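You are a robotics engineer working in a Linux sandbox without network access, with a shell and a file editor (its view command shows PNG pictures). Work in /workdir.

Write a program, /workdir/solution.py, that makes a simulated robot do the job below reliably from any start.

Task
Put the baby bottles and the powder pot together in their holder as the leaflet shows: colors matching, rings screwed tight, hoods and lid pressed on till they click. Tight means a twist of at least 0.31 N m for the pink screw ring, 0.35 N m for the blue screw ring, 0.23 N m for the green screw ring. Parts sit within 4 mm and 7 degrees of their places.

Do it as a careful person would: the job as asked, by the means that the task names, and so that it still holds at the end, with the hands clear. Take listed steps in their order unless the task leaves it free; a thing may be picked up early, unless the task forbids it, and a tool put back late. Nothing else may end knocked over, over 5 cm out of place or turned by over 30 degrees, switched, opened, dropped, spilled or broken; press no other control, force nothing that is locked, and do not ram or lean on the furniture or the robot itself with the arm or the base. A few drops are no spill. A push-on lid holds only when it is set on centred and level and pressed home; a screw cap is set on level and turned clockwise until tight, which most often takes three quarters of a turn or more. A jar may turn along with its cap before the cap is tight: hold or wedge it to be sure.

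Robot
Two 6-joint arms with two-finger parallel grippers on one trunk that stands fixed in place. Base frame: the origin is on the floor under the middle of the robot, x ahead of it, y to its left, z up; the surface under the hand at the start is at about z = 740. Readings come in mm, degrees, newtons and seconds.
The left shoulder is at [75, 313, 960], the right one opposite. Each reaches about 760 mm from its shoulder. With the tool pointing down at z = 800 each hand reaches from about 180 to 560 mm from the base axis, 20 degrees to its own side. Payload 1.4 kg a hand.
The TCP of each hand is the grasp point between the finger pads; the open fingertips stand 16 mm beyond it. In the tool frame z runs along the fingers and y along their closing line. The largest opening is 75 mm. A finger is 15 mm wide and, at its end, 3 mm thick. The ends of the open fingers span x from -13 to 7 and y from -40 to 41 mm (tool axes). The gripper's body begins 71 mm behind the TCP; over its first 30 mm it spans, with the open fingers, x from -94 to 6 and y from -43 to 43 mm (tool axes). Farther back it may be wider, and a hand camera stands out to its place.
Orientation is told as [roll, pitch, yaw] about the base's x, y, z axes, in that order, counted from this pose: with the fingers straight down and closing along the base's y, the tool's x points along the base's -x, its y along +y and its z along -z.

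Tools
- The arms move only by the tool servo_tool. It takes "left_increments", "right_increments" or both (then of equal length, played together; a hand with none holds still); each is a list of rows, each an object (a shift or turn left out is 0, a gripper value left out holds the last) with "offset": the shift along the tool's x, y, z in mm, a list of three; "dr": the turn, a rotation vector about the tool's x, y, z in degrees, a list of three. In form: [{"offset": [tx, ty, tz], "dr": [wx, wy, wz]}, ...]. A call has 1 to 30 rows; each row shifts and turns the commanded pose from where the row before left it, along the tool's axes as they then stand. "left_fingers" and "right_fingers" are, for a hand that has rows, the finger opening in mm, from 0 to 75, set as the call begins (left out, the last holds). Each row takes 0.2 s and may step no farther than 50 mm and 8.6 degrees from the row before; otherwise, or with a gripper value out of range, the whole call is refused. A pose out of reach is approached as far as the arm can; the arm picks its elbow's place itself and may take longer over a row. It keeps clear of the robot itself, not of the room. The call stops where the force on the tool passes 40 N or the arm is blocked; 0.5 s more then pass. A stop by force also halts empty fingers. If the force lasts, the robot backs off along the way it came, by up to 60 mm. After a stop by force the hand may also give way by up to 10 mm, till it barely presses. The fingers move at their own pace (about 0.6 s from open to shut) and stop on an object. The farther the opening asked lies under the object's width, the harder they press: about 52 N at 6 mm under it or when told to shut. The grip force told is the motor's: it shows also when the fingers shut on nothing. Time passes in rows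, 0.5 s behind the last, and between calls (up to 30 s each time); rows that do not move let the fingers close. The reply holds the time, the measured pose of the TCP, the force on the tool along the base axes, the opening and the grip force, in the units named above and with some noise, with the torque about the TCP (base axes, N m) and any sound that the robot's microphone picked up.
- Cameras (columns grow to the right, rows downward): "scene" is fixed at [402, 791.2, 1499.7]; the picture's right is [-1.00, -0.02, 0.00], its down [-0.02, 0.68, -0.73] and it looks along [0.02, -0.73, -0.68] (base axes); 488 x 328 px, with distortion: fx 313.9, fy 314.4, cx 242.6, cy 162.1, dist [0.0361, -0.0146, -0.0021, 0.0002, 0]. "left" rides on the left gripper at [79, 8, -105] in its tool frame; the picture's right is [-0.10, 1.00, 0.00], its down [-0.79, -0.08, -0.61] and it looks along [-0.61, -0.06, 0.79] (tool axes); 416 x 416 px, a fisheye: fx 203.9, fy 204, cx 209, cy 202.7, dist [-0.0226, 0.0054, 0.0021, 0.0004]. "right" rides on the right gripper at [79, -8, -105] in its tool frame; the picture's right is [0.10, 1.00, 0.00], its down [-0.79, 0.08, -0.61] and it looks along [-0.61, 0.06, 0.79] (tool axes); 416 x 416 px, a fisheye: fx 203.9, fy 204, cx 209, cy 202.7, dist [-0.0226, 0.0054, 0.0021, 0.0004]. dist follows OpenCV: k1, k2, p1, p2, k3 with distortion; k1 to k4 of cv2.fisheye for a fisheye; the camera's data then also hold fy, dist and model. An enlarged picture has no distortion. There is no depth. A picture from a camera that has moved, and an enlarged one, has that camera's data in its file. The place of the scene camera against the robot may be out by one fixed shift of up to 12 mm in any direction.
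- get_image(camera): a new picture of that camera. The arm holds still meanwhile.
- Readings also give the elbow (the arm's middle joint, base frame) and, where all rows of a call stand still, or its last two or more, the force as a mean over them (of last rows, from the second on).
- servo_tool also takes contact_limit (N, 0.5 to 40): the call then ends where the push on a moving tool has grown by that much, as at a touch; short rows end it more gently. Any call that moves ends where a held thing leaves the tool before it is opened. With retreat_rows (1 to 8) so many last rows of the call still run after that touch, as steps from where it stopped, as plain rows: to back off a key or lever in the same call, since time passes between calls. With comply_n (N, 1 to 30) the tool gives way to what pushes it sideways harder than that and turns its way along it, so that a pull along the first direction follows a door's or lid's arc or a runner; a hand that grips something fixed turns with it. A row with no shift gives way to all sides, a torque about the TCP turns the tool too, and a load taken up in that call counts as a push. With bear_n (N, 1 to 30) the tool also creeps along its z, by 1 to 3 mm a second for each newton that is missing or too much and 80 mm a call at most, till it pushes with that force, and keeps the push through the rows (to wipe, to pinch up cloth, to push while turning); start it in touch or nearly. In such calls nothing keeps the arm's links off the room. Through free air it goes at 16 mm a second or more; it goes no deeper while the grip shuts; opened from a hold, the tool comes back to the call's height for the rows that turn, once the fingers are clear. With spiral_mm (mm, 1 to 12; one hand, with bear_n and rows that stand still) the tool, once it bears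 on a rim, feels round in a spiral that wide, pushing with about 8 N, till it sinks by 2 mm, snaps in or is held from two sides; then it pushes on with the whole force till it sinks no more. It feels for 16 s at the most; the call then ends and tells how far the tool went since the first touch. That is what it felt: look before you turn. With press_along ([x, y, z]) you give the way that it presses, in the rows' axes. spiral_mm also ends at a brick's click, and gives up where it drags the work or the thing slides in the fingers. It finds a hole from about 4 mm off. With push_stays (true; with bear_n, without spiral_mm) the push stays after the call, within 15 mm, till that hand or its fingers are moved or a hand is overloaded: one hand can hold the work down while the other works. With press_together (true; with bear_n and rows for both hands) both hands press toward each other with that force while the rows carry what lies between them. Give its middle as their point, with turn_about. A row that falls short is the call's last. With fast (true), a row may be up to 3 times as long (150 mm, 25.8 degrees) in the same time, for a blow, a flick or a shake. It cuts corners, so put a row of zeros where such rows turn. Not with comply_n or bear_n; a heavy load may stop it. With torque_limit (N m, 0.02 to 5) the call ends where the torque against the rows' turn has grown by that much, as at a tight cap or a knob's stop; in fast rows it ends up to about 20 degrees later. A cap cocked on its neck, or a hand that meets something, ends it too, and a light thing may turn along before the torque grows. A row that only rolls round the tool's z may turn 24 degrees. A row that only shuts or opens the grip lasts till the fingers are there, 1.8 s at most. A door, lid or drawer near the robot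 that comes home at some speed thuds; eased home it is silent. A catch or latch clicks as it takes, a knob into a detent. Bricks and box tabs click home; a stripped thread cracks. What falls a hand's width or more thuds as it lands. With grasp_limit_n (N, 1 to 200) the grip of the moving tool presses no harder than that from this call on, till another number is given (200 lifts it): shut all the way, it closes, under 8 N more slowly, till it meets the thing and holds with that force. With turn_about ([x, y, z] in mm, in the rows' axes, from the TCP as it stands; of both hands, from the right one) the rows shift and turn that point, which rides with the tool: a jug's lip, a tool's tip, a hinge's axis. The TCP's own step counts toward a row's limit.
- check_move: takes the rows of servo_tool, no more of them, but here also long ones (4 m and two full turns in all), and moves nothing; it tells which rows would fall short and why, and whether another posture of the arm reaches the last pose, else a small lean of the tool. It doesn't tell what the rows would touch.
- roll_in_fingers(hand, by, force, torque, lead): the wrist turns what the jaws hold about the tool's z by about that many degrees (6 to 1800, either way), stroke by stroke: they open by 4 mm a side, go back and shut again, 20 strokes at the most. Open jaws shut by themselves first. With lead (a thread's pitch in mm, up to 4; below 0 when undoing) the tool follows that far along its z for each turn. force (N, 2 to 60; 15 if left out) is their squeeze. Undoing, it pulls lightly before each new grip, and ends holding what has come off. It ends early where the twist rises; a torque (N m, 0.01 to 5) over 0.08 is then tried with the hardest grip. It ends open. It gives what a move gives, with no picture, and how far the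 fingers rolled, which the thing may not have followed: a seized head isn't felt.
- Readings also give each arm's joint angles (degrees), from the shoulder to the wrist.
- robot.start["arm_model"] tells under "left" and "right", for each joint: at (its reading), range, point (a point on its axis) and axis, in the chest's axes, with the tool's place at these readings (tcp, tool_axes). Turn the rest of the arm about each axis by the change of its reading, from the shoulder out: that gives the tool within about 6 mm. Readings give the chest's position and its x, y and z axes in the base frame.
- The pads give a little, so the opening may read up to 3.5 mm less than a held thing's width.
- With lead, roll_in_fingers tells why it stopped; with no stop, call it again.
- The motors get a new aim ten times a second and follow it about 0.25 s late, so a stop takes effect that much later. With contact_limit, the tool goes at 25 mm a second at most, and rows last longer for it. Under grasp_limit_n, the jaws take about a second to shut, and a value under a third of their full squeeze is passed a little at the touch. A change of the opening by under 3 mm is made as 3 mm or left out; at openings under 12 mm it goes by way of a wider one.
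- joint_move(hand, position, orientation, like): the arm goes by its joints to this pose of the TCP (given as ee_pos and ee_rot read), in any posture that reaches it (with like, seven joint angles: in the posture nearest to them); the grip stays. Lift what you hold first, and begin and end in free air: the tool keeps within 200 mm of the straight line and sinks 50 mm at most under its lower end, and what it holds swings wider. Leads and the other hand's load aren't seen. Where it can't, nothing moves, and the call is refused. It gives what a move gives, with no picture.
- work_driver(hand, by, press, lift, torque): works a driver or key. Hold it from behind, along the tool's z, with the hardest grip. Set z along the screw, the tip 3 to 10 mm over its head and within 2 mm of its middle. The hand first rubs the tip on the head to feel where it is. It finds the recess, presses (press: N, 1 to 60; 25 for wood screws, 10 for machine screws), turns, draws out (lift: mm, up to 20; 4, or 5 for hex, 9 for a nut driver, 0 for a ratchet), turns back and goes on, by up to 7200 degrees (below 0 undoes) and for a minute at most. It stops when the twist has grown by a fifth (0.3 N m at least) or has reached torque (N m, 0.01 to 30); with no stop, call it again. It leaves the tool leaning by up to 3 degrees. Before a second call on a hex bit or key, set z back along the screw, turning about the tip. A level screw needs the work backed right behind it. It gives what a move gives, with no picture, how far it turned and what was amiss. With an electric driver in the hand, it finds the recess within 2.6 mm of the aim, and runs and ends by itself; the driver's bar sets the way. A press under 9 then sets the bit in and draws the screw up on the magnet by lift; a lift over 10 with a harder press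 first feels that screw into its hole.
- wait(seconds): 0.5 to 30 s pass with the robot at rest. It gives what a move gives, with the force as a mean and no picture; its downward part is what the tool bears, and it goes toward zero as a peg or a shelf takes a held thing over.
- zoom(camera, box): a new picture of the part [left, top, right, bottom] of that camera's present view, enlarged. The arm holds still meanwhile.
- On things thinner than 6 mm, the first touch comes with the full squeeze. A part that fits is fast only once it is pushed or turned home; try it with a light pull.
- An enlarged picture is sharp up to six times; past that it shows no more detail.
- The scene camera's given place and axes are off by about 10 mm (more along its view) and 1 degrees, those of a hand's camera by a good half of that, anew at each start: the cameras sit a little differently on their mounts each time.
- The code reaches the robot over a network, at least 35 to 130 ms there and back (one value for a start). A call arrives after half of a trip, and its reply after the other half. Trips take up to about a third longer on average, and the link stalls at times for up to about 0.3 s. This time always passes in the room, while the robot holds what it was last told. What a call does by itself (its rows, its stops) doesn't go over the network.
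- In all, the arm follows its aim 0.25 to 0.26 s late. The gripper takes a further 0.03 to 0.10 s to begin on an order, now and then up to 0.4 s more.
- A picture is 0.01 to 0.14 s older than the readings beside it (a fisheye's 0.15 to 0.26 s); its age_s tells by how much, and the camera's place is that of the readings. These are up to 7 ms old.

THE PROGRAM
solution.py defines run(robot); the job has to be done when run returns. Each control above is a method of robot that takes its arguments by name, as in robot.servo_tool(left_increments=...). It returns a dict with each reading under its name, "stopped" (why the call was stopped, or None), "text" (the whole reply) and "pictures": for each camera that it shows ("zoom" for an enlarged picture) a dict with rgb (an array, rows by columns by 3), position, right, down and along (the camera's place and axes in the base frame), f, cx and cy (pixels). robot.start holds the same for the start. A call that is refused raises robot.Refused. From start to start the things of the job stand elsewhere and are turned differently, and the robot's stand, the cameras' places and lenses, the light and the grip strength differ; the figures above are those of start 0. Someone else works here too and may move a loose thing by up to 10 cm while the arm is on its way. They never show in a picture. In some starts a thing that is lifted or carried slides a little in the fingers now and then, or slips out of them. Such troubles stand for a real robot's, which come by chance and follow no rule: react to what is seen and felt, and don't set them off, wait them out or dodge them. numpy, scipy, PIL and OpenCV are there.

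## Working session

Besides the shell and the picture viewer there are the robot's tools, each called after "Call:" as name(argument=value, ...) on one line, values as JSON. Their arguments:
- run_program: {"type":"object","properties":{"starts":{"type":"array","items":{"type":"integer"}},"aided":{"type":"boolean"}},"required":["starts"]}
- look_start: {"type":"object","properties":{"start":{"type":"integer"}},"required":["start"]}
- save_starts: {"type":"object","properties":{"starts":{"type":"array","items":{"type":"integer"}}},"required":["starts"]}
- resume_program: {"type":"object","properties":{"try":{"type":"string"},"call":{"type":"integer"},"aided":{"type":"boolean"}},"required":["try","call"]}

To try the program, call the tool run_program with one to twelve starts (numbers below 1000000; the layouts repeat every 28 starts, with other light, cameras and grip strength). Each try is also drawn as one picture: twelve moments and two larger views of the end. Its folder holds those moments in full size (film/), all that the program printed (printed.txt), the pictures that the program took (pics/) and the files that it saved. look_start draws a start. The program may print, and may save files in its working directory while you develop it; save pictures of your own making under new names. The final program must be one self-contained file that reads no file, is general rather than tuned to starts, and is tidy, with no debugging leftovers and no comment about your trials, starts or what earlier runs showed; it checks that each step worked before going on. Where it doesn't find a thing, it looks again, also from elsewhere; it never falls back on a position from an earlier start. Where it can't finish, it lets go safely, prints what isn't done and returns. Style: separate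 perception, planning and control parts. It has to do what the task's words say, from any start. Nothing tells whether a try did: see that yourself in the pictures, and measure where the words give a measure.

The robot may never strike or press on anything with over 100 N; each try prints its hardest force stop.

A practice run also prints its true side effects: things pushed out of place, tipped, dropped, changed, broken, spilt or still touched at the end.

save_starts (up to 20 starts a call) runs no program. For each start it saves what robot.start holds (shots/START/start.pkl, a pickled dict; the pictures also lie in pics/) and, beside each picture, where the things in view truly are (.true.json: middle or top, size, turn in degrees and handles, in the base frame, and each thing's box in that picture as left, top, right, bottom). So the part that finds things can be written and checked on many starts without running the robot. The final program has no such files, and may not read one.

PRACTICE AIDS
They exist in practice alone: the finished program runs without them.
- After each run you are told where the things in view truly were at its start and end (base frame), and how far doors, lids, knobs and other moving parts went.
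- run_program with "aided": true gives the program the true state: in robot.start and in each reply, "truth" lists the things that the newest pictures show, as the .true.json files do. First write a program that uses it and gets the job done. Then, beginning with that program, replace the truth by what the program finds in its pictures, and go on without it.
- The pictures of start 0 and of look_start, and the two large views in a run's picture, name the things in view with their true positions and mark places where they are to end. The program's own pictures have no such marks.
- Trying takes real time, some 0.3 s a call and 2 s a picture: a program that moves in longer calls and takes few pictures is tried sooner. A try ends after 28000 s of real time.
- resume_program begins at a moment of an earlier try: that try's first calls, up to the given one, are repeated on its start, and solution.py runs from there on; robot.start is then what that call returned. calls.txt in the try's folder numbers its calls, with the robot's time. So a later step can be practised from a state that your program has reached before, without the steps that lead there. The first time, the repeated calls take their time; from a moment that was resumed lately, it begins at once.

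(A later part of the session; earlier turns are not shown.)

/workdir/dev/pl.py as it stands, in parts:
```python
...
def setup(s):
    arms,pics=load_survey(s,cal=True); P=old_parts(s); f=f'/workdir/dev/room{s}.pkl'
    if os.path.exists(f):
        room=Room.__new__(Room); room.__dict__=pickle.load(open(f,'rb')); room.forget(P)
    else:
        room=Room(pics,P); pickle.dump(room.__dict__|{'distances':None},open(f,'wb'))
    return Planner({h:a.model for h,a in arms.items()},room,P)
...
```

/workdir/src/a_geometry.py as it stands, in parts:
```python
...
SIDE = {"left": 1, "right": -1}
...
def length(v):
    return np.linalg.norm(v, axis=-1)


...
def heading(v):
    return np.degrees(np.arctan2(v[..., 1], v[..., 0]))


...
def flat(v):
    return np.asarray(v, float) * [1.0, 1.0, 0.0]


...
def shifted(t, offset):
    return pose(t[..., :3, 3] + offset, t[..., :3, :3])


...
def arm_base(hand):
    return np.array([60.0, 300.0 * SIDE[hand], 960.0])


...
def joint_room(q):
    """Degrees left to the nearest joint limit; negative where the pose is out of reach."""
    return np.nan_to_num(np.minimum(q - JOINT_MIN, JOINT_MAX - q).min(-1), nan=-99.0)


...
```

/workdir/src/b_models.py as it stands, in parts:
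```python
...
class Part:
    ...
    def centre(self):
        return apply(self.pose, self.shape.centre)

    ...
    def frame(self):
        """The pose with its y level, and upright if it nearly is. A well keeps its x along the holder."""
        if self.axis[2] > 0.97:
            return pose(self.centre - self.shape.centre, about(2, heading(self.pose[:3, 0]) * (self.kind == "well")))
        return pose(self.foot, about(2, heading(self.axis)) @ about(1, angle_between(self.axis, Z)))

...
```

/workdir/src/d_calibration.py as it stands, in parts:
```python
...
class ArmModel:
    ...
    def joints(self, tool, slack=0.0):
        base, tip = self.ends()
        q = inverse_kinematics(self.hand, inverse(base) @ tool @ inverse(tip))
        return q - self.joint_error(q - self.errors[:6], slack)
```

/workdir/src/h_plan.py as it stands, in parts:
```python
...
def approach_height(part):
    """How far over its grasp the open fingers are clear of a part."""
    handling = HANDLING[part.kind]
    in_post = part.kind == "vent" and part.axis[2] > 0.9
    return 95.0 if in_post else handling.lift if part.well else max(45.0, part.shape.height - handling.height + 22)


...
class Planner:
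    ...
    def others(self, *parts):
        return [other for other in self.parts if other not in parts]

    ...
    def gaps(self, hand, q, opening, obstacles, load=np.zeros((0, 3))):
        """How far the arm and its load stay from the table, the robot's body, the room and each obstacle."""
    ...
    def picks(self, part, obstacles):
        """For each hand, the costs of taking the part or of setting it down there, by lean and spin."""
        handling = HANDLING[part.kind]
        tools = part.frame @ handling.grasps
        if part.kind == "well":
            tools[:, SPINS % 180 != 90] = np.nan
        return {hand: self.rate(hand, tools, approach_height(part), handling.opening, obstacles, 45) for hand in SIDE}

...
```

```bash
cd /workdir/dev; export OMP_NUM_THREADS=1 OPENBLAS_NUM_THREADS=1; (python3 pl.py q $(seq 1 14) > o1.txt 2>&1 &) ; timeout 570 python3 pl.py q $(seq 15 27) > o2.txt 2>&1; cat o1.txt o2.txt
```

```text
1 FAIL there is no way to take it R:tvent(-12,70|4) ?teal vent 6 carries 14s hR:gwell(7,7|0)>427,-25
2 FAIL there is no way to take it L:gbottle(12,12|0) ?teal vent 7 carries 18s hR:gwell(7,7|0)>413,-50
3 FAIL there is no way to take it R:tvent(-19,59|3) ?teal vent 8 carries 24s hL:bwell(7,7|0)>386,-5
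4 ok 19 carries 20s hR:gwell(2,2|0)>440,-139 [r 200@10] [r 200@5] [l 200@5]
5 FAIL there is no way to take it R:tvent(38,-37|3) ?teal vent 9 carries 20s hR:gwell(12,12|0)>367,60
6 FAIL there is no way to take it R:tvent(-21,59|5) ?teal vent 8 carries 21s hR:gwell(0,0|0)>247,-60
7 FAIL loop L:bbottle(0,0|15)>451,358 L:bbottle(0,0|15)>451,358 61 carries 118s 
8 FAIL there is no way to take it R:gbottle(14,14|0) ?teal vent 6 carries 14s hR:bwell(17,17|0)>318,26
9 FAIL there is no way to take it R:tvent(10,10|1) ?teal vent 8 carries 17s hL:gwell(-2,-2|0)>277,59
15 FAIL there is no way to take it R:tvent(18,-57|4) ?teal vent 9 carries 23s hR:gwell(5,5|0)>360,40
16 FAIL there is no way to take it [l 200@5] ?blue ring 15 carries 30s hR:gwell(12,12|0)>332,-40 [l 200@5] [l 200@5]
17 FAIL there is no way to take it R:tvent(51,-25|4) ?teal vent 9 carries 18s hR:gwell(7,7|0)>443,-94
18 FAIL there is no way to take it R:tvent(-33,50|3) ?teal vent 8 carries 16s hR:gwell(-2,-2|0)>419,-106
19 FAIL there is no way to take it L:bbottle(0,0|0) ?teal vent 8 carries 19s hR:bwell(-2,-2|0)>271,-19
20 ok 17 carries 20s [r 200@10] [r 200@5] [r 200@5]
21 ok 21 carries 25s hR:bwell(-7,-7|1)>344,-80 [r 200@10] [r 200@0] [r 200@5]
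22 FAIL there is no way to take it R:tvent(-15,70|5) ?teal vent 9 carries 21s hR:bwell(14,14|0)>303,40
23 FAIL there is no way to take it R:tvent(27,27|1) ?teal vent 9 carries 16s hR:gwell(0,0|0)>400,-10
24 FAIL there is no way to take it R:tvent(-25,59|3) ?teal vent 11 carries 34s hL:bwell(10,10|0)>347,60
25 FAIL there is no way to take it R:tvent(27,-50|3) ?teal vent 8 carries 16s hR:bwell(20,20|1)>351,0
26 FAIL there is no way to take it L:tvent(34,-42|3) ?teal vent 9 carries 19s hR:bwell(-2,-2|0)>343,0
27 FAIL there is no way to take it R:tvent(-36,45|3) ?teal vent 10 carries 20s hR:gwell(7,7|0)>338,-40
```

```bash
cd /workdir/dev; export OMP_NUM_THREADS=1 OPENBLAS_NUM_THREADS=1; cat > why.py <<'E'
from pl import *
for s in map(int,sys.argv[1:]):
    pl=setup(s)
    for p in pl.parts:
        if p.kind=='well': continue
        c=min(v.min() for v in pl.picks(p,pl.others(p)).values())
        if c<7: continue
        H=HANDLING[p.kind]; tools=(p.frame@H.grasps).reshape(-1,4,4); best=None
        for h in SIDE:
            q=pl.models[h].joints(tools); hi=pl.models[h].joints(shifted(tools,approach_height(p)*Z)); ok=(np.minimum(joint_room(q),joint_room(hi))>2.5)&(abs(tools[:,2,1])<.4)&(q[:,2]>21)
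            if not ok.any(): continue
            g=pl.gaps(h,q[ok],H.opening,pl.others(p)); g=np.vstack([g[:3],g[3:].min(0)]); i=g[:3].min(0).argmax()
            if best is None or g[:3,i].min()>best[0]: best=(g[:3,i].min(),h,g[:,i].round(1),round(np.degrees(np.arcsin(-tools[ok][i][2,0]))),ok.sum())
        print(s,p.name,p.centre.round(),'r',min(length(flat(p.centre-arm_base(h))) for h in SIDE).round(),'az',round(heading(p.axis)),'cost %.1f'%c,best and best[1:])
E
python3 why.py $(seq 0 27)
```

```text
1 teal vent [ 614. -246.  758.] r 557.0 az -64 cost inf None
1 teal vent [ 652. -329.  758.] r 593.0 az 45 cost inf None
2 teal vent [ 420. -191.  757.] r 376.0 az -32 cost inf ('right', array([  4.8, 219.5,  -1.3,  22.8]), -12, np.int64(30))
3 teal vent [ 535. -227.  758.] r 480.0 az 139 cost inf ('left', array([  2.7, 285.7,  -2.5,  -0.8]), 51, np.int64(108))
4 teal vent [ 557. -105.  757.] r 534.0 az 90 cost 21.9 ('left', array([  5.6, 390.3,  81.3,  -3. ]), 52, np.int64(102))
5 teal vent [ 737. -256.  758.] r 679.0 az -38 cost inf None
6 teal vent [ 426. -252.  759.] r 369.0 az 32 cost inf ('right', array([  5. , 261.3,   2.5,   0. ]), -24, np.int64(24))
6 teal vent [ 510. -316.  765.] r 450.0 az -174 cost inf ('right', array([  9. , 264.3,  -2.5,  45. ]), 11, np.int64(124))
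7 teal vent [ 772. -273.  756.] r 713.0 az 144 cost inf ('right', array([ -5.1, 472.7,  12.5, -10.4]), 51, np.int64(48))
8 teal vent [ 365. -387.  759.] r 317.0 az -56 cost inf ('right', array([  2. , 151. ,  -8.5,  28.4]), -11, np.int64(58))
8 teal vent [ 423. -520.  758.] r 424.0 az 172 cost inf ('right', array([  0.6, 157.8,  -2.5,  57. ]), 19, np.int64(106))
9 teal vent [ 576. -216.  757.] r 523.0 az 65 cost inf ('right', array([ -0.1, 379.5,  11.6,  22.5]), -13, np.int64(1))
10 teal vent [ 662. -114.  757.] r 630.0 az -65 cost inf None
11 blue ring [ 778. -262.  755.] r 719.0 az 0 cost inf ('right', array([  2.4, 484.8, -23.5,  39. ]), 53, np.int64(45))
11 teal vent [ 669. -396.  758.] r 617.0 az -89 cost inf None
12 teal vent [ 682. -346.  756.] r 624.0 az 109 cost inf ('right', array([ -0.8, 445.2,  32.1,   8.5]), -8, np.int64(43))
12 teal vent [ 671. -473.  758.] r 635.0 az -41 cost inf None
14 teal vent [ 674. -312.  754.] r 614.0 az -117 cost inf ('right', array([ -0.9, 437.4,  12.5,   9.5]), 52, np.int64(96))
15 teal vent [589. -77. 757.] r 574.0 az -1 cost inf None
16 blue ring [ 735. -349.  755.] r 677.0 az 0 cost inf ('right', array([-16.3, 459.6,   6.5,  22.3]), 60, np.int64(68))
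17 teal vent [ 669. -106.  757.] r 639.0 az 18 cost inf None
18 teal vent [ 557. -530.  759.] r 548.0 az -75 cost inf None
19 teal vent [553.  14. 757.] r 570.0 az -28 cost inf None
19 teal vent [ 578. -347.  757.] r 520.0 az 25 cost inf None
19 teal vent [ 560. -275.  758.] r 500.0 az -62 cost inf ('right', array([  4.9, 376.3,   2.5,   7.1]), -18, np.int64(6))
21 teal vent [ 701. -109.  756.] r 669.0 az -170 cost inf ('right', array([  5.7, 418.2,  42.2,   1.2]), 44, np.int64(110))
22 teal vent [ 529. -302.  758.] r 470.0 az 60 cost inf ('right', array([  4.9, 354.9,   8.7, -11. ]), -15, np.int64(9))
22 teal vent [ 638. -381.  758.] r 584.0 az 33 cost inf None
23 teal vent [ 652. -305.  755.] r 592.0 az 124 cost inf ('right', array([  0.9, 428. ,  -2.5,  -2.1]), 24, np.int64(154))
24 teal vent [ 647. -154.  757.] r 605.0 az -92 cost inf ('right', array([ -0.4, 424.2,  -2.5,  78.6]), 19, np.int64(35))
25 teal vent [ 476. -326.  758.] r 417.0 az 1 cost inf None
25 teal vent [ 656. -345.  757.] r 597.0 az 80 cost inf ('right', array([ -0.6, 441.5,   4.6,  13.9]), 20, np.int64(2))
26 teal vent [ 680. -304.  758.] r 620.0 az 55 cost inf None
26 teal vent [ 618. -175.  759.] r 572.0 az 92 cost inf ('right', array([  1.6, 394.8,  -2.5,  41.8]), 20, np.int64(6))
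27 teal vent [ 593. -576.  758.] r 600.0 az -158 cost inf ('right', array([  3.3, 325.1,  -2.5,  90.3]), 35, np.int64(127))
27 amber teat [ 701. -460.  748.] r 661.0 az 0 cost inf ('right', array([  4.5, 459.7,  -5.5,  35.3]), 50, np.int64(97))
```

```bash
cd /workdir && ls -la . src dev exp && wc -l src/*.py && cat dev/build.sh && cat src/a_geometry.py
```

```text
.:
total 92
drwxr-xr-x 11 agent agent  4096 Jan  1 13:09 .
drwxr-xr-x 22 root  root   4096 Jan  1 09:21 ..
drwxr-xr-x  2 agent agent  4096 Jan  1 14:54 dev
drwxr-xr-x  2 agent agent  4096 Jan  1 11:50 exp
drwxr-xr-x  2 agent agent  4096 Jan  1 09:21 pics
drwxr-xr-x 51 agent agent  4096 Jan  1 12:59 runs
drwxr-xr-x 33 agent agent  4096 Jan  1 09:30 shots
-rw-r--r--  1 agent agent 47540 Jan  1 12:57 solution.py
drwxr-xr-x  2 agent agent  4096 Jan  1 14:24 src
drwxr-xr-x  2 agent agent  4096 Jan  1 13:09 src_old
drwxr-xr-x  3 agent agent  4096 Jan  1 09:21 start0
drwxr-xr-x  2 agent agent  4096 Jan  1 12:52 view

dev:
total 70720
drwxr-xr-x  2 agent agent    4096 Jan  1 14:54 .
drwxr-xr-x 11 agent agent    4096 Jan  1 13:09 ..
-rw-r--r--  1 agent agent    3285 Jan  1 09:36 b.py
-rw-r--r--  1 agent agent    1539 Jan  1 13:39 band.py
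-rw-r--r--  1 agent agent     819 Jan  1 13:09 bb.py
-rw-r--r--  1 agent agent    1488 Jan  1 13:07 bias.py
-rwxr-xr-x  1 agent agent     179 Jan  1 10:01 build.sh
-rw-r--r--  1 agent agent  298320 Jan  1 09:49 cal2.pkl
-rw-r--r--  1 agent agent  209611 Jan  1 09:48 cal20.pkl
-rw-r--r--  1 agent agent  267578 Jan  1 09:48 cal8.pkl
-rw-r--r--  1 agent agent  298354 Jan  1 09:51 calb2.pkl
-rw-r--r--  1 agent agent  210056 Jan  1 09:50 calb20.pkl
-rw-r--r--  1 agent agent  267612 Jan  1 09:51 calb8.pkl
-rw-r--r--  1 agent agent    1042 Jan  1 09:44 col.py
-rw-r--r--  1 agent agent    4427 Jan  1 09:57 fing.py
-rw-r--r--  1 agent agent    1485 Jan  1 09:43 fr.py
-rw-r--r--  1 agent agent  111203 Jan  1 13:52 hue.pkl
-rw-r--r--  1 agent agent    2130 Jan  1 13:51 hue.py
-rw-r--r--  1 agent agent    2339 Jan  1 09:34 k.py
-rw-r--r--  1 agent agent     869 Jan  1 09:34 kin0.py
-rw-r--r--  1 agent agent    1716 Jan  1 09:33 lay.py
-rw-r--r--  1 agent agent    3493 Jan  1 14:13 lib.py
-rw-r--r--  1 agent agent    1143 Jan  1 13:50 miss.py
-rw-r--r--  1 agent agent     414 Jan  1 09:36 mm.py
-rw-r--r--  1 agent agent     920 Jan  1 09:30 mont.py
-rw-r--r--  1 agent agent    1354 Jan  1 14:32 o1.txt
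-rw-r--r--  1 agent agent    1273 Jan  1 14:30 o2.txt
-rw-r--r--  1 agent agent   10678 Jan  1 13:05 o3.txt
-rw-r--r--  1 agent agent   10898 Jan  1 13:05 o4.txt
-rw-r--r--  1 agent agent    2569 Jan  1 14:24 pl.py
-rw-r--r--  1 agent agent    3109 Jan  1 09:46 pnp.py
-rw-r--r--  1 agent agent    1001 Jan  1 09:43 prof.py
-rw-r--r--  1 agent agent    1199 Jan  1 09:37 rect.py
-rw-r--r--  1 agent agent    2422 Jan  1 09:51 reg.py
-rw-r--r--  1 agent agent     578 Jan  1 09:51 reg2.py
-rw-r--r--  1 agent agent    3144 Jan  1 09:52 reg3.py
-rw-r--r--  1 agent agent    1553 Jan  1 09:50 repnp.py
-rw-r--r--  1 agent agent     862 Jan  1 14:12 rm.py
-rw-r--r--  1 agent agent 2509577 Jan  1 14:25 room0.pkl
-rw-r--r--  1 agent agent 2509577 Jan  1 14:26 room1.pkl
-rw-r--r--  1 agent agent 2509577 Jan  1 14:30 room10.pkl
-rw-r--r--  1 agent agent 2509577 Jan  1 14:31 room11.pkl
-rw-r--r--  1 agent agent 2509577 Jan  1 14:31 room12.pkl
-rw-r--r--  1 agent agent 2509577 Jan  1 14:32 room13.pkl
-rw-r--r--  1 agent agent 2509577 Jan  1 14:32 room14.pkl
-rw-r--r--  1 agent agent 2509577 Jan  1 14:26 room15.pkl
-rw-r--r--  1 agent agent 2509577 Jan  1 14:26 room16.pkl
-rw-r--r--  1 agent agent 2509577 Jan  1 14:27 room17.pkl
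-rw-r--r--  1 agent agent 2509577 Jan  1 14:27 room18.pkl
-rw-r--r--  1 agent agent 2509577 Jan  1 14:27 room19.pkl
-rw-r--r--  1 agent agent 2509577 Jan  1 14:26 room2.pkl
-rw-r--r--  1 agent agent 2509577 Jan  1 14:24 room20.pkl
-rw-r--r--  1 agent agent 2509577 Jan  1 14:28 room21.pkl
-rw-r--r--  1 agent agent 2509577 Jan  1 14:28 room22.pkl
-rw-r--r--  1 agent agent 2509577 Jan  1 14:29 room23.pkl
-rw-r--r--  1 agent agent 2509577 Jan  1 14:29 room24.pkl
-rw-r--r--  1 agent agent 2509577 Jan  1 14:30 room25.pkl
-rw-r--r--  1 agent agent 2509577 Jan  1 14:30 room26.pkl
-rw-r--r--  1 agent agent 2509577 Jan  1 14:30 room27.pkl
-rw-r--r--  1 agent agent 2509577 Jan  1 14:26 room3.pkl
-rw-r--r--  1 agent agent 2509577 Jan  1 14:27 room4.pkl
-rw-r--r--  1 agent agent 2509577 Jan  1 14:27 room5.pkl
-rw-r--r--  1 agent agent 2509577 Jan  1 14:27 room6.pkl
-rw-r--r--  1 agent agent 2509577 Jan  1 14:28 room7.pkl
-rw-r--r--  1 agent agent 2509577 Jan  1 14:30 room8.pkl
-rw-r--r--  1 agent agent 2509577 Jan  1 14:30 room9.pkl
-rw-r--r--  1 agent agent    4545 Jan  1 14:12 stock0.pkl
-rw-r--r--  1 agent agent    4545 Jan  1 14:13 stock1.pkl
-rw-r--r--  1 agent agent    4545 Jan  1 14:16 stock10.pkl
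-rw-r--r--  1 agent agent    4545 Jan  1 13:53 stock11.pkl
-rw-r--r--  1 agent agent    4545 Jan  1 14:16 stock12.pkl
-rw-r--r--  1 agent agent    4545 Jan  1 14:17 stock13.pkl
-rw-r--r--  1 agent agent    4545 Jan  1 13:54 stock14.pkl
-rw-r--r--  1 agent agent    4545 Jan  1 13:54 stock15.pkl
-rw-r--r--  1 agent agent    4545 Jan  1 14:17 stock16.pkl
-rw-r--r--  1 agent agent    4545 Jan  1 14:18 stock17.pkl
-rw-r--r--  1 agent agent    4545 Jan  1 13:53 stock18.pkl
-rw-r--r--  1 agent agent    4545 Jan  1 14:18 stock19.pkl
-rw-r--r--  1 agent agent    4545 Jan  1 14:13 stock2.pkl
-rw-r--r--  1 agent agent    4545 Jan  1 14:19 stock20.pkl
-rw-r--r--  1 agent agent    4545 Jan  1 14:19 stock21.pkl
-rw-r--r--  1 agent agent    4545 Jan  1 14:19 stock22.pkl
-rw-r--r--  1 agent agent    4545 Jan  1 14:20 stock23.pkl
-rw-r--r--  1 agent agent    4545 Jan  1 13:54 stock24.pkl
-rw-r--r--  1 agent agent    4545 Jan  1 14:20 stock25.pkl
-rw-r--r--  1 agent agent    4545 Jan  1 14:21 stock26.pkl
-rw-r--r--  1 agent agent    4545 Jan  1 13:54 stock27.pkl
-rw-r--r--  1 agent agent    4545 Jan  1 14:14 stock3.pkl
-rw-r--r--  1 agent agent    4545 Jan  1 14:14 stock4.pkl
-rw-r--r--  1 agent agent    4545 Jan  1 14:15 stock5.pkl
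-rw-r--r--  1 agent agent    4545 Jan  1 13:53 stock6.pkl
-rw-r--r--  1 agent agent    4545 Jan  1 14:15 stock7.pkl
-rw-r--r--  1 agent agent    4545 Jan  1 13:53 stock8.pkl
-rw-r--r--  1 agent agent    4545 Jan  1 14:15 stock9.pkl
-rw-r--r--  1 agent agent     238 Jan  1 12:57 sv.py
-rw-r--r--  1 agent agent     462 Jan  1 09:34 t1.py
-rw-r--r--  1 agent agent     327 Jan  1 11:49 t10.py
-rw-r--r--  1 agent agent     845 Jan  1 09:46 t2.py
-rw-r--r--  1 agent agent     649 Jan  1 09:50 t3.py
-rw-r--r--  1 agent agent     685 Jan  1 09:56 t4.py
-rw-r--r--  1 agent agent     189 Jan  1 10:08 t5.py
-rw-r--r--  1 agent agent     517 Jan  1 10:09 t6.py
-rw-r--r--  1 agent agent     842 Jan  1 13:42 t7.py
-rw-r--r--  1 agent agent     631 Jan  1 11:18 t8.py
-rw-r--r--  1 agent agent     764 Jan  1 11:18 t9.py
-rw-r--r--  1 agent agent     802 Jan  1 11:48 top.py
-rw-r--r--  1 agent agent     568 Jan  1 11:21 v.py
-rw-r--r--  1 agent agent     976 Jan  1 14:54 why.py

exp:
total 60
drwxr-xr-x  2 agent agent 4096 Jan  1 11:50 .
drwxr-xr-x 11 agent agent 4096 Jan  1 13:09 ..
-rw-r--r--  1 agent agent 6266 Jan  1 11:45 common.py
-rw-r--r--  1 agent agent 2358 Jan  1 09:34 e1.py
-rw-r--r--  1 agent agent  744 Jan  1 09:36 e2.py
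-rw-r--r--  1 agent agent 1013 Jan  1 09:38 e3.py
-rw-r--r--  1 agent agent 1731 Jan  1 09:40 e4.py
-rw-r--r--  1 agent agent  714 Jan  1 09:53 e5.py
-rw-r--r--  1 agent agent 1389 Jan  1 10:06 e6.py
-rw-r--r--  1 agent agent 1394 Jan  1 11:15 p1.py
-rw-r--r--  1 agent agent 4217 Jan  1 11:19 p2.py
-rw-r--r--  1 agent agent 3343 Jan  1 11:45 p3.py
-rw-r--r--  1 agent agent 1045 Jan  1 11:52 p4.py

src:
total 100
drwxr-xr-x  2 agent agent  4096 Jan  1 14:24 .
drwxr-xr-x 11 agent agent  4096 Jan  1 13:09 ..
-rw-r--r--  1 agent agent  7072 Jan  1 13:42 a_geometry.py
-rw-r--r--  1 agent agent 12014 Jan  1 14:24 b_models.py
-rw-r--r--  1 agent agent 13976 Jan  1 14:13 c_vision.py
-rw-r--r--  1 agent agent  4576 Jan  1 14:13 d_calibration.py
-rw-r--r--  1 agent agent 11185 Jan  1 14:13 e_search.py
-rw-r--r--  1 agent agent  4837 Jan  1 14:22 f_room.py
-rw-r--r--  1 agent agent 18344 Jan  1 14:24 h_plan.py
-rw-r--r--  1 agent agent  5856 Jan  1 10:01 i_control.py
  204 src/a_geometry.py
  239 src/b_models.py
  279 src/c_vision.py
   93 src/d_calibration.py
  208 src/e_search.py
   83 src/f_room.py
  326 src/h_plan.py
  135 src/i_control.py
 1567 total
#!/bin/bash
# usage: build.sh [extra files]
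cd /workdir; cat src/[a-y]_*.py "$@" > solution.py; python3 -c "import ast;ast.parse(open('solution.py').read())" && wc -l solution.py
"""Assembles a baby bottle set in its holder with two soft-jointed arms.

Sections: geometry, models, perception, planning, control and the job itself.
Lengths are in mm, angles in degrees, poses are 4 x 4 matrices in the base frame.
"""
import itertools
from dataclasses import dataclass, field

import cv2
import numpy as np
from scipy import ndimage
from scipy.linalg import block_diag
from scipy.optimize import least_squares
from scipy.spatial import ConvexHull
from scipy.spatial.transform import Rotation

# =============================================================================
# Geometry
# =============================================================================

X, Y, Z = np.eye(3)
TABLE = 740.0
SIDE = {"left": 1, "right": -1}
DOWN = np.diag([-1.0, 1.0, -1.0])

UPPER_ARM = 264.0
FOREARM = np.array([245.0, 0.0, 60.0])
WRIST_LINK = 74.0
WRIST_TO_TCP = np.array([44.0, 0.0, 166.3])
JOINT_MIN = np.array([-148.0, -88.0, 14.0, -88.0, 2.0, -118.0])
JOINT_MAX = np.array([173.0, 118.0, 175.0, 88.0, 178.0, 118.0])


def unit(v):
    v = np.asarray(v, float)
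    return v / np.maximum(np.linalg.norm(v, axis=-1, keepdims=True), 1e-12)


def length(v):
    return np.linalg.norm(v, axis=-1)


def wrap(angle):
    return (angle + 180.0) % 360.0 - 180.0


def heading(v):
    return np.degrees(np.arctan2(v[..., 1], v[..., 0]))


def direction(angle):
    a = np.radians(angle)
    return np.stack([np.cos(a), np.sin(a), 0.0 * a], -1)


def angle_between(a, b):
    return np.degrees(np.arccos(np.clip(np.sum(unit(a) * unit(b), -1), -1, 1)))


def flat(v):
    return np.asarray(v, float) * [1.0, 1.0, 0.0]


def ramp(x, low, high):
    return np.clip((x - low) / (high - low), 0.0, 1.0)


def about(axis, angle):
    """Rotations about the coordinate axis 0, 1 or 2; the angle may be an array."""
    a = np.radians(np.asarray(angle, float))
    i, j = (axis + 1) % 3, (axis + 2) % 3
    m = np.zeros(a.shape + (3, 3))
    m[..., axis, axis] = 1.0
    m[..., i, i] = m[..., j, j] = np.cos(a)
    m[..., j, i] = np.sin(a)
    m[..., i, j] = -np.sin(a)
    return m


def turn(vector):
    return Rotation.from_rotvec(vector, degrees=True).as_matrix()


def turn_vector(matrix):
    return Rotation.from_matrix(matrix).as_rotvec(degrees=True)


def align(a, b):
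    """The smallest rotation that takes direction a to direction b."""
    return turn(unit(np.cross(a, b) + [1e-10, 0, 0]) * angle_between(a, b)[..., None])


def pose(position=(0.0, 0.0, 0.0), rotation=np.eye(3)):
    position, rotation = np.asarray(position, float), np.asarray(rotation, float)
    t = np.zeros(np.broadcast_shapes(position.shape[:-1], rotation.shape[:-2]) + (4, 4))
    t[..., :3, :3], t[..., :3, 3], t[..., 3, 3] = rotation, position, 1.0
    return t


def rotated(rotation, v):
    return np.einsum("...ij,...j->...i", rotation, v)


def inverse(t):
    back = np.swapaxes(t[..., :3, :3], -1, -2)
    return pose(-rotated(back, t[..., :3, 3]), back)


def apply(t, points):
    """One point or a list of points, moved by one pose or by each of several."""
    points = np.asarray(points, float)
    moved = points @ np.swapaxes(t[..., :3, :3], -1, -2)
    return moved + (t[..., :3, 3] if points.ndim == 1 else t[..., None, :3, 3])


def shifted(t, offset):
    return pose(t[..., :3, 3] + offset, t[..., :3, :3])


def turned(t, rotation, centre):
    return pose(centre + rotated(rotation, t[..., :3, 3] - centre), rotation @ t[..., :3, :3])


def blend(a, b, share):
    """Poses on the straight way from a to b."""
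    share = np.asarray(share, float)[..., None]
    swing = turn_vector(a[:3, :3].T @ b[:3, :3])
    return pose(a[:3, 3] + share * (b[:3, 3] - a[:3, 3]), a[:3, :3] @ turn(share * swing))


def tool_rotation(yaw, lean):
    """Fingers closing level; a positive lean swings them away from the camera's side."""
    return about(2, yaw) @ about(1, -np.asarray(lean, float)) @ DOWN


def arm_base(hand):
    return np.array([60.0, 300.0 * SIDE[hand], 960.0])


def arm_chain(hand, q):
    """Tool pose, joint origins and joint axes for one or many sets of joint angles."""
    s, q = SIDE[hand], np.asarray(q, float)
    r1 = about(2, -s * q[..., 0])
    r2 = r1 @ about(1, q[..., 1])
    r3 = r2 @ about(1, q[..., 2] - 90)
    r4 = r3 @ about(1, q[..., 3] - 90)
    r5 = r4 @ about(0, s * (q[..., 4] - 90))
    tool = r5 @ about(2, s * q[..., 5]) @ DOWN
    shoulder = arm_base(hand) + 20.0 * r1[..., 0]
    elbow = shoulder + UPPER_ARM * r2[..., 2]
    knuckle = elbow + r3 @ FOREARM
    wrist = knuckle - WRIST_LINK * r4[..., 2]
    origins = np.stack([arm_base(hand) + 0 * wrist, shoulder, elbow, knuckle, wrist, wrist], -2)
    pitch = r1[..., 1]
    axes = np.stack([-s * r1[..., 2], pitch, pitch, pitch, s * r4[..., 0], s * r5[..., 2]], -2)
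    return pose(wrist + tool @ WRIST_TO_TCP, tool), origins, axes


def forward(hand, q):
    return arm_chain(hand, q)[0]


def inverse_kinematics(hand, t):
    """Joint angles for one or many tool poses; NaN where the arm is too short."""
    s, r = SIDE[hand], t[..., :3, :3]
    wrist = t[..., :3, 3] - r @ WRIST_TO_TCP - arm_base(hand)
    azimuth = heading(wrist)
    local = about(2, -azimuth) @ r
    pitch = np.degrees(np.arctan2(local[..., 0, 2], local[..., 2, 2])) % 360
    swing = np.degrees(np.arcsin(np.clip(local[..., 1, 2], -1, 1)))
    roll = heading((about(0, -swing) @ about(1, 180 - pitch) @ local @ DOWN)[..., 0])
    out = length(wrist[..., :2]) - 20.0 - WRIST_LINK * np.sin(np.radians(pitch))
    up = wrist[..., 2] - WRIST_LINK * np.cos(np.radians(pitch))
    fore = length(FOREARM)
    cosine = (out ** 2 + up ** 2 - UPPER_ARM ** 2 - fore ** 2) / (2 * UPPER_ARM * fore)
    bend = np.arccos(np.where(np.abs(cosine) <= 1, cosine, np.nan))
    q2 = np.degrees(np.arctan2(out, up) - np.arctan2(fore * np.sin(bend), UPPER_ARM + fore * cosine))
    q3 = np.degrees(bend + np.arctan2(FOREARM[2], FOREARM[0]))
    return np.stack([-s * azimuth, q2, q3, pitch - q2 - q3, 90 + s * swing, s * roll], -1)


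def joint_room(q):
    """Degrees left to the nearest joint limit; negative where the pose is out of reach."""
    return np.nan_to_num(np.minimum(q - JOINT_MIN, JOINT_MAX - q).min(-1), nan=-99.0)


def jacobian(hand, q, point=None):
    """Shift of a point on the tool and turn of the tool, per degree of each joint."""
    tool, origins, axes = arm_chain(hand, q)
    point = tool[:3, 3] if point is None else point
    return np.vstack([np.radians(1.0) * np.cross(axes, point - origins).T, axes.T])


def gravity_load(hand, q):
    """Rough torque in N m that the arm's own weight puts on each joint."""
    tool, origins, axes = arm_chain(hand, q)
    o = np.moveaxis(origins, -2, 0)
    masses = [((o[1] + o[2]) / 2, 1.4), ((o[2] + o[3]) / 2, 1.0), (o[3], 0.45), (o[4], 0.4),
              (apply(tool, [-44.0, 0.0, -100.0]), 0.8)]
    load = np.zeros(np.shape(q))
    for link, (centre, mass) in enumerate(masses, 2):
        moment = np.cross(centre[..., None, :] - origins, -9.81e-3 * mass * Z)
        load[..., :link] += np.sum(moment * axes, -1)[..., :link]
    return load
```

```bash
cd /workdir && cat src/b_models.py
```

```text
# =============================================================================
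# Models of the parts and of the gripper
# =============================================================================

def box(xs, ys, zs):
    return list(itertools.product(xs, ys, zs))


def along(corners, spacing):
    """Points about evenly spread along a polyline, with its direction at each."""
    corners = np.asarray(corners, float)
    points, tangents = [], []
    for a, b in zip(corners, corners[1:]):
        count = max(1, int(round(length(b - a) / spacing)))
        points.append(a + np.outer((np.arange(count) + 0.5) / count, b - a))
        tangents.append(np.tile(unit(b - a), (count, 1)))
    return np.vstack(points), np.vstack(tangents)


class Shape:
    """A body of revolution. Its profile runs (radius, height) from the bottom, round the outside.

    painted lists the profile's segments that bear the part's colour (all, if left out). The largest patch of
    that colour has its middle at the height mark and shows an area of about patch mm2; vivid tells how
    saturated it looks. bulk is the profile of what else must not be touched.
    """
    HALO = 50

    def __init__(self, profile, patch, mark, painted=None, centre=None, bulk=(), vivid=1.0):
        self.profile = np.array(profile, float)
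        self.start, self.end = self.profile[:-1], self.profile[1:]
        step = unit(self.end - self.start)
        self.normal = np.c_[step[:, 1], -step[:, 0]]
        count = len(self.start)
        self.painted = np.isin(np.arange(count), range(count) if painted is None else painted)
        self.radius, self.height = self.profile.max(0)
        self.middle, self.span = self.height / 2 * Z, np.hypot(self.radius, self.height / 2)
        self.patch, self.mark, self.vivid = patch, mark * Z, vivid
        self.centre = (self.height / 2 if centre is None else centre) * Z
        rim = np.vstack([along(line, 0.5)[0] for line in (profile, bulk) if len(line)])
        widths = np.full(int(self.height) + 2 * self.HALO, -1.0)
        np.maximum.at(widths, np.round(rim[:, 1]).astype(int) + self.HALO, rim[:, 0])
        self.reach = widths.max()
        self.distances = ndimage.distance_transform_edt(np.arange(self.reach + self.HALO) > widths[:, None] + 0.5)
        levels = np.flatnonzero(widths >= 0)
        levels = np.unique(np.r_[levels[::15], levels[-1], np.flatnonzero(widths == self.reach)[[0, -1]]])
        self.skin = np.vstack([widths[z] * direction(np.arange(0, 360, 30)) + (z - self.HALO) * Z for z in levels])

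    def distance(self, points):
        """About how far points in the shape's own frame lie from it."""
        z, r = points[..., 2] + self.HALO + 0.5, np.hypot(points[..., 0], points[..., 1]) + 0.5
        near_z, near_r = np.clip(z, 0, len(self.distances) - 1), np.minimum(r, self.distances.shape[1] - 1)
        return self.distances[near_z.astype(int), near_r.astype(int)] + np.maximum(np.abs(z - near_z), r - near_r)

    def hit(self, eye, rays):
        """For each ray from the eye: its multiple at the first hit (inf if none) and the segment."""
        (r0, z0), (r1, z1) = self.start.T, self.end.T
        level = z0 == z1
        slope = (r1 - r0) / np.where(level, 1.0, z1 - z0)
        rise = np.where(np.abs(rays[:, 2:]) < 1e-9, 1e-9, rays[:, 2:])
        at_eye = r0 + slope * (eye[2] - z0)
        a = np.sum(rays[:, :2] ** 2, 1)[:, None] - (slope * rise) ** 2
        b = (rays[:, :2] @ eye[:2])[:, None] - slope * rise * at_eye
        c = eye[:2] @ eye[:2] - at_eye ** 2
        root = np.sqrt(np.where(b * b - a * c >= 0, b * b - a * c, np.nan))
        a = np.where(np.abs(a) < 1e-12, 1e-12, a)
        t = np.stack([(-b - root) / a, (-b + root) / a])
        z = eye[2] + t * rise
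        t = np.where((t > 0) & ((z - z0) * (z - z1) <= 0), t, np.inf).min(0)
        plane = (z0 - eye[2]) / rise
        r = np.hypot(eye[0] + plane * rays[:, :1], eye[1] + plane * rays[:, 1:2])
        t = np.where(level, np.where((plane > 0) & ((r - r0) * (r - r1) <= 0), plane, np.inf), t)
        return t.min(1), t.argmin(1)

    def edges(self, eye, spacing):
        """Points and tangents of the rims and outlines that may show from the eye."""
        points, tangents = [], []
        for i in range(1, len(self.start)):
            r, z = self.profile[i]
            before, after = self.normal[i - 1], self.normal[i]
            ring = direction(np.linspace(0, 360, int(np.clip(6.3 * r / spacing, 8, 90)), endpoint=False))
            rim = r * ring + z * Z
            sight = eye - rim
            faces = [n[0] * np.sum(ring * sight, 1) + n[1] * sight[:, 2] > 0 for n in (before, after)]
            marked = before @ after < 0.75 or self.painted[i - 1] != self.painted[i]
            shows = (faces[0] != faces[1]) | (faces[0] & marked)
            points.append(rim[shows])
            tangents.append(np.cross(Z, ring[shows]))
        for a, b, n in zip(self.start, self.end, self.normal):
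            if n[0] < 0.05:
                continue
            cosine = (n[0] * a[0] + n[1] * (a[1] - eye[2])) / (n[0] * max(length(eye[:2]), 1e-6))
            count = int(min(length(b - a) / spacing, 30))
            if abs(cosine) < 1 and count:
                r, z = (a + np.outer((np.arange(count) + 0.5) / count, b - a)).T
                for sign in (-1, 1):
                    out = direction(heading(eye) + sign * np.degrees(np.arccos(cosine)))
                    points.append(np.outer(r, out) + np.outer(z, Z))
                    tangents.append(np.tile(unit((b - a)[0] * out + (b - a)[1] * Z), (count, 1)))
        return np.vstack(points), np.vstack(tangents)


SHAPES = {
    "bottle": Shape([(0, 0), (24.2, 0), (25.6, 1.5), (25.6, 11.5), (25.8, 18.5), (25.6, 70.2), (25.8, 81.5),
                     (25.6, 84), (17.6, 98), (17.6, 112), (15.6, 112), (15.6, 98), (0, 98)],
                    560, 76, painted=[3, 5], centre=80, bulk=[(26, 0), (26, 92)], vivid=0.6),
    "pot": Shape([(0, 0), (24.5, 0), (26, 1.5), (26, 52), (21.8, 52), (21.8, 61), (18.6, 61), (18.6, 52),
                  (0, 52)], 3200, 32, centre=50),
    "vent": Shape([(0, 0), (3.6, 0), (3.6, 81), (10.5, 81), (14.3, 84), (14.3, 87), (17.5, 87), (17.5, 90),
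                   (9, 90), (9, 100), (0, 100)], 1050, 72, centre=88),
    "teat": Shape([(0, 0), (17.5, 0), (17.5, 2.5), (13.4, 2.5), (13.4, 12), (12.4, 15.7), (10, 19.5), (7, 23),
                   (5.5, 27), (5.1, 28.5), (5.6, 31.5), (3.5, 36), (0, 36)], 700, 11, painted=range(3, 12), centre=8),
    "ring": Shape([(19, 0), (26, 0), (26, 13.3), (21.9, 13.3), (21.9, 21.5), (14.3, 21.5), (14.3, 13.3),
                   (19, 13.3), (19, 0)], 1900, 11, centre=15),
    "hood": Shape([(0, 0), (26, 0), (25.4, 41), (23, 43), (12, 44.5), (0, 45)], 3000, 23, centre=30),
    "lid": Shape([(0, 0), (26, 0), (26, 11), (25, 12), (0, 12)], 2200, 6),
    "well": Shape([(27.4, 0), (32.2, 0), (32.2, 26), (30.2, 26), (27.4, 23.5), (27.4, 0)], 2200, 13, centre=20,
                  bulk=[(50, -8), (50, 0)]),
}
PLATE = 8.0
WELL_PITCH = 80.0
WELL_ORDER = ("pink", "blue", "green", "yellow")
WELL_OFFSETS = WELL_PITCH * (np.arange(4) - 1.5)
BOTTLE_COLOURS = WELL_ORDER[:3]
# The leaflet's order, and how high over its well's floor each part ends.
SEATS = {"pot": 0.0, "bottle": 0.0, "vent": 27.0, "teat": 117.0, "ring": 101.3, "lid": 52.0, "hood": 114.6}
STEPS = list(SEATS)
STACKS = {**dict.fromkeys(BOTTLE_COLOURS, ("bottle", "vent", "teat", "ring", "hood")), "yellow": ("pot", "lid")}
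KIT = ([("well", colour) for colour in WELL_ORDER]
       + [(kind, colour) for kind in ("bottle", "ring", "hood") for colour in BOTTLE_COLOURS]
       + [("pot", "cream"), ("lid", "yellow")] + 3 * [("vent", "teal"), ("teat", "amber")])


@dataclass(eq=False)
class Part:
    """A thing of the set. Its pose's z runs along its axis; well is the one that it sits in, once it does."""
    kind: str
    colour: str
    pose: np.ndarray
    well: "Part" = None

    @property
    def shape(self):
        return SHAPES[self.kind]

    @property
    def foot(self):
        return self.pose[:3, 3]

    @property
    def centre(self):
        return apply(self.pose, self.shape.centre)

    @property
    def axis(self):
        return self.pose[:3, 2]

    @property
    def skin(self):
        return apply(self.pose, self.shape.skin)

    @property
    def name(self):
        return f"{self.colour} {self.kind}"

    @property
    def loose(self):
        return self.kind != "well" and self.well is None

    @property
    def frame(self):
        """The pose with its y level, and upright if it nearly is. A well keeps its x along the holder."""
        if self.axis[2] > 0.97:
            return pose(self.centre - self.shape.centre, about(2, heading(self.pose[:3, 0]) * (self.kind == "well")))
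        return pose(self.foot, about(2, heading(self.axis)) @ about(1, angle_between(self.axis, Z)))

    def at(self, place):
        return Part(self.kind, self.colour, place, self.well)

    def seated(self, well):
        return Part(self.kind, self.colour, pose(well.foot + SEATS[self.kind] * Z), well)

    def suits(self, well):
        return self.kind in STACKS[well.colour] and self.colour in (well.colour, "cream", "teal", "amber")


class Block:
    """A convex body, given by its corners."""

    def __init__(self, corners):
        self.middle = np.mean(corners, 0)
        self.span = length(corners - self.middle).max()
        self.planes = np.unique(ConvexHull(corners).equations.round(6), axis=0)

    def hit(self, eye, rays):
        toward = rays @ self.planes[:, :3].T
        t = -(self.planes[:, :3] @ eye + self.planes[:, 3]) / np.where(np.abs(toward) < 1e-9, 1e-9, toward)
        enter, leave = np.where(toward < 0, t, -np.inf).max(1), np.where(toward >= 0, t, np.inf).min(1)
        return np.where((enter < leave) & (enter > 0), enter, np.inf), np.zeros(len(rays), int)


# One finger in tool axes, with y counted outward from its pad. The edges are those that its camera sees.
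FINGER_EDGES = ([(-45.3, 1.9, -30), (-35.1, 1.2, -19), (-25, 0.5, -8), (-17.8, 0, 0), (-13.4, 0, 5), (-7.9, 0, 12)],
                [(7.5, 0.5, 13), (7.5, 2, 13)],
                [(7.5, 2.5, 11), (7.7, 3.5, 4), (7.4, 5, -3), (7.4, 6.7, -13), (8.3, 12, -28), (8.2, 18.3, -43)])
FINGER_PIECES = (box([-8, 8], [-0.3, 3], [14]) + box([-30, 8], [-0.3, 7.2], [-13]),
                 box([-30, 8], [0, 7.2], [-13]) + box([-96, 9], [1, 28], [-58, -72]) + box([-96], [1, 12], [-46]))
PALM = (Block(box([-96, 10], [-48, 48], [-103, -62])), Block(box([-75, -12], [-32, 32], [-230, -100])))
FINGERTIP = 15.0
WIDEST = 75.0


def finger_points(points, opening):
    """Points of one finger as they lie on both fingers at an opening."""
    shifted_out = np.asarray(points, float) + opening / 2 * Y
    return np.vstack([shifted_out, shifted_out * [1, -1, 1]])


def gripper_blocks(opening):
    pieces = [half for piece in FINGER_PIECES for half in np.split(finger_points(piece, opening), 2)]
    return [Block(piece) for piece in pieces] + list(PALM)


# Sections of a finger as (z, lowest x, thickness).
FINGER_SECTIONS = ((FINGERTIP, -7, 2.5), (7, -12, 3), (-2, -19, 5), (-11, -28, 6.5), (-20, -36, 9), (-30, -45, 12),
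                   (-35, -62, 14), (-40, -79, 17), (-46, -96, 20), (-58, -96, 28))


def gripper_balls(hand, opening):
    """Middles (tool axes) and radii of balls that together stand for the fingers, palm, wrist and camera."""
    finger = [(x, y, z) for z, low, thickness in FINGER_SECTIONS
              for x in np.linspace(low, 8, int((8 - low) / 13) + 2) for y in (0, thickness)]
    palm = box(np.linspace(-86, 0, 6), np.linspace(-38, 38, 5), [-72, -93])
    wrist = box([-44], [0], [-125, -166, -200])
    camera = [(x, 8 * SIDE[hand], -126) for x in (15, 35, 55)] + [(84, 8 * SIDE[hand], -121)]
    radii = 2 * len(finger) * [0] + len(palm) * [11] + len(wrist) * [38] + [14, 14, 14, 21]
    return np.vstack([finger_points(finger, opening), palm, wrist, camera]), np.array(radii, float)
```

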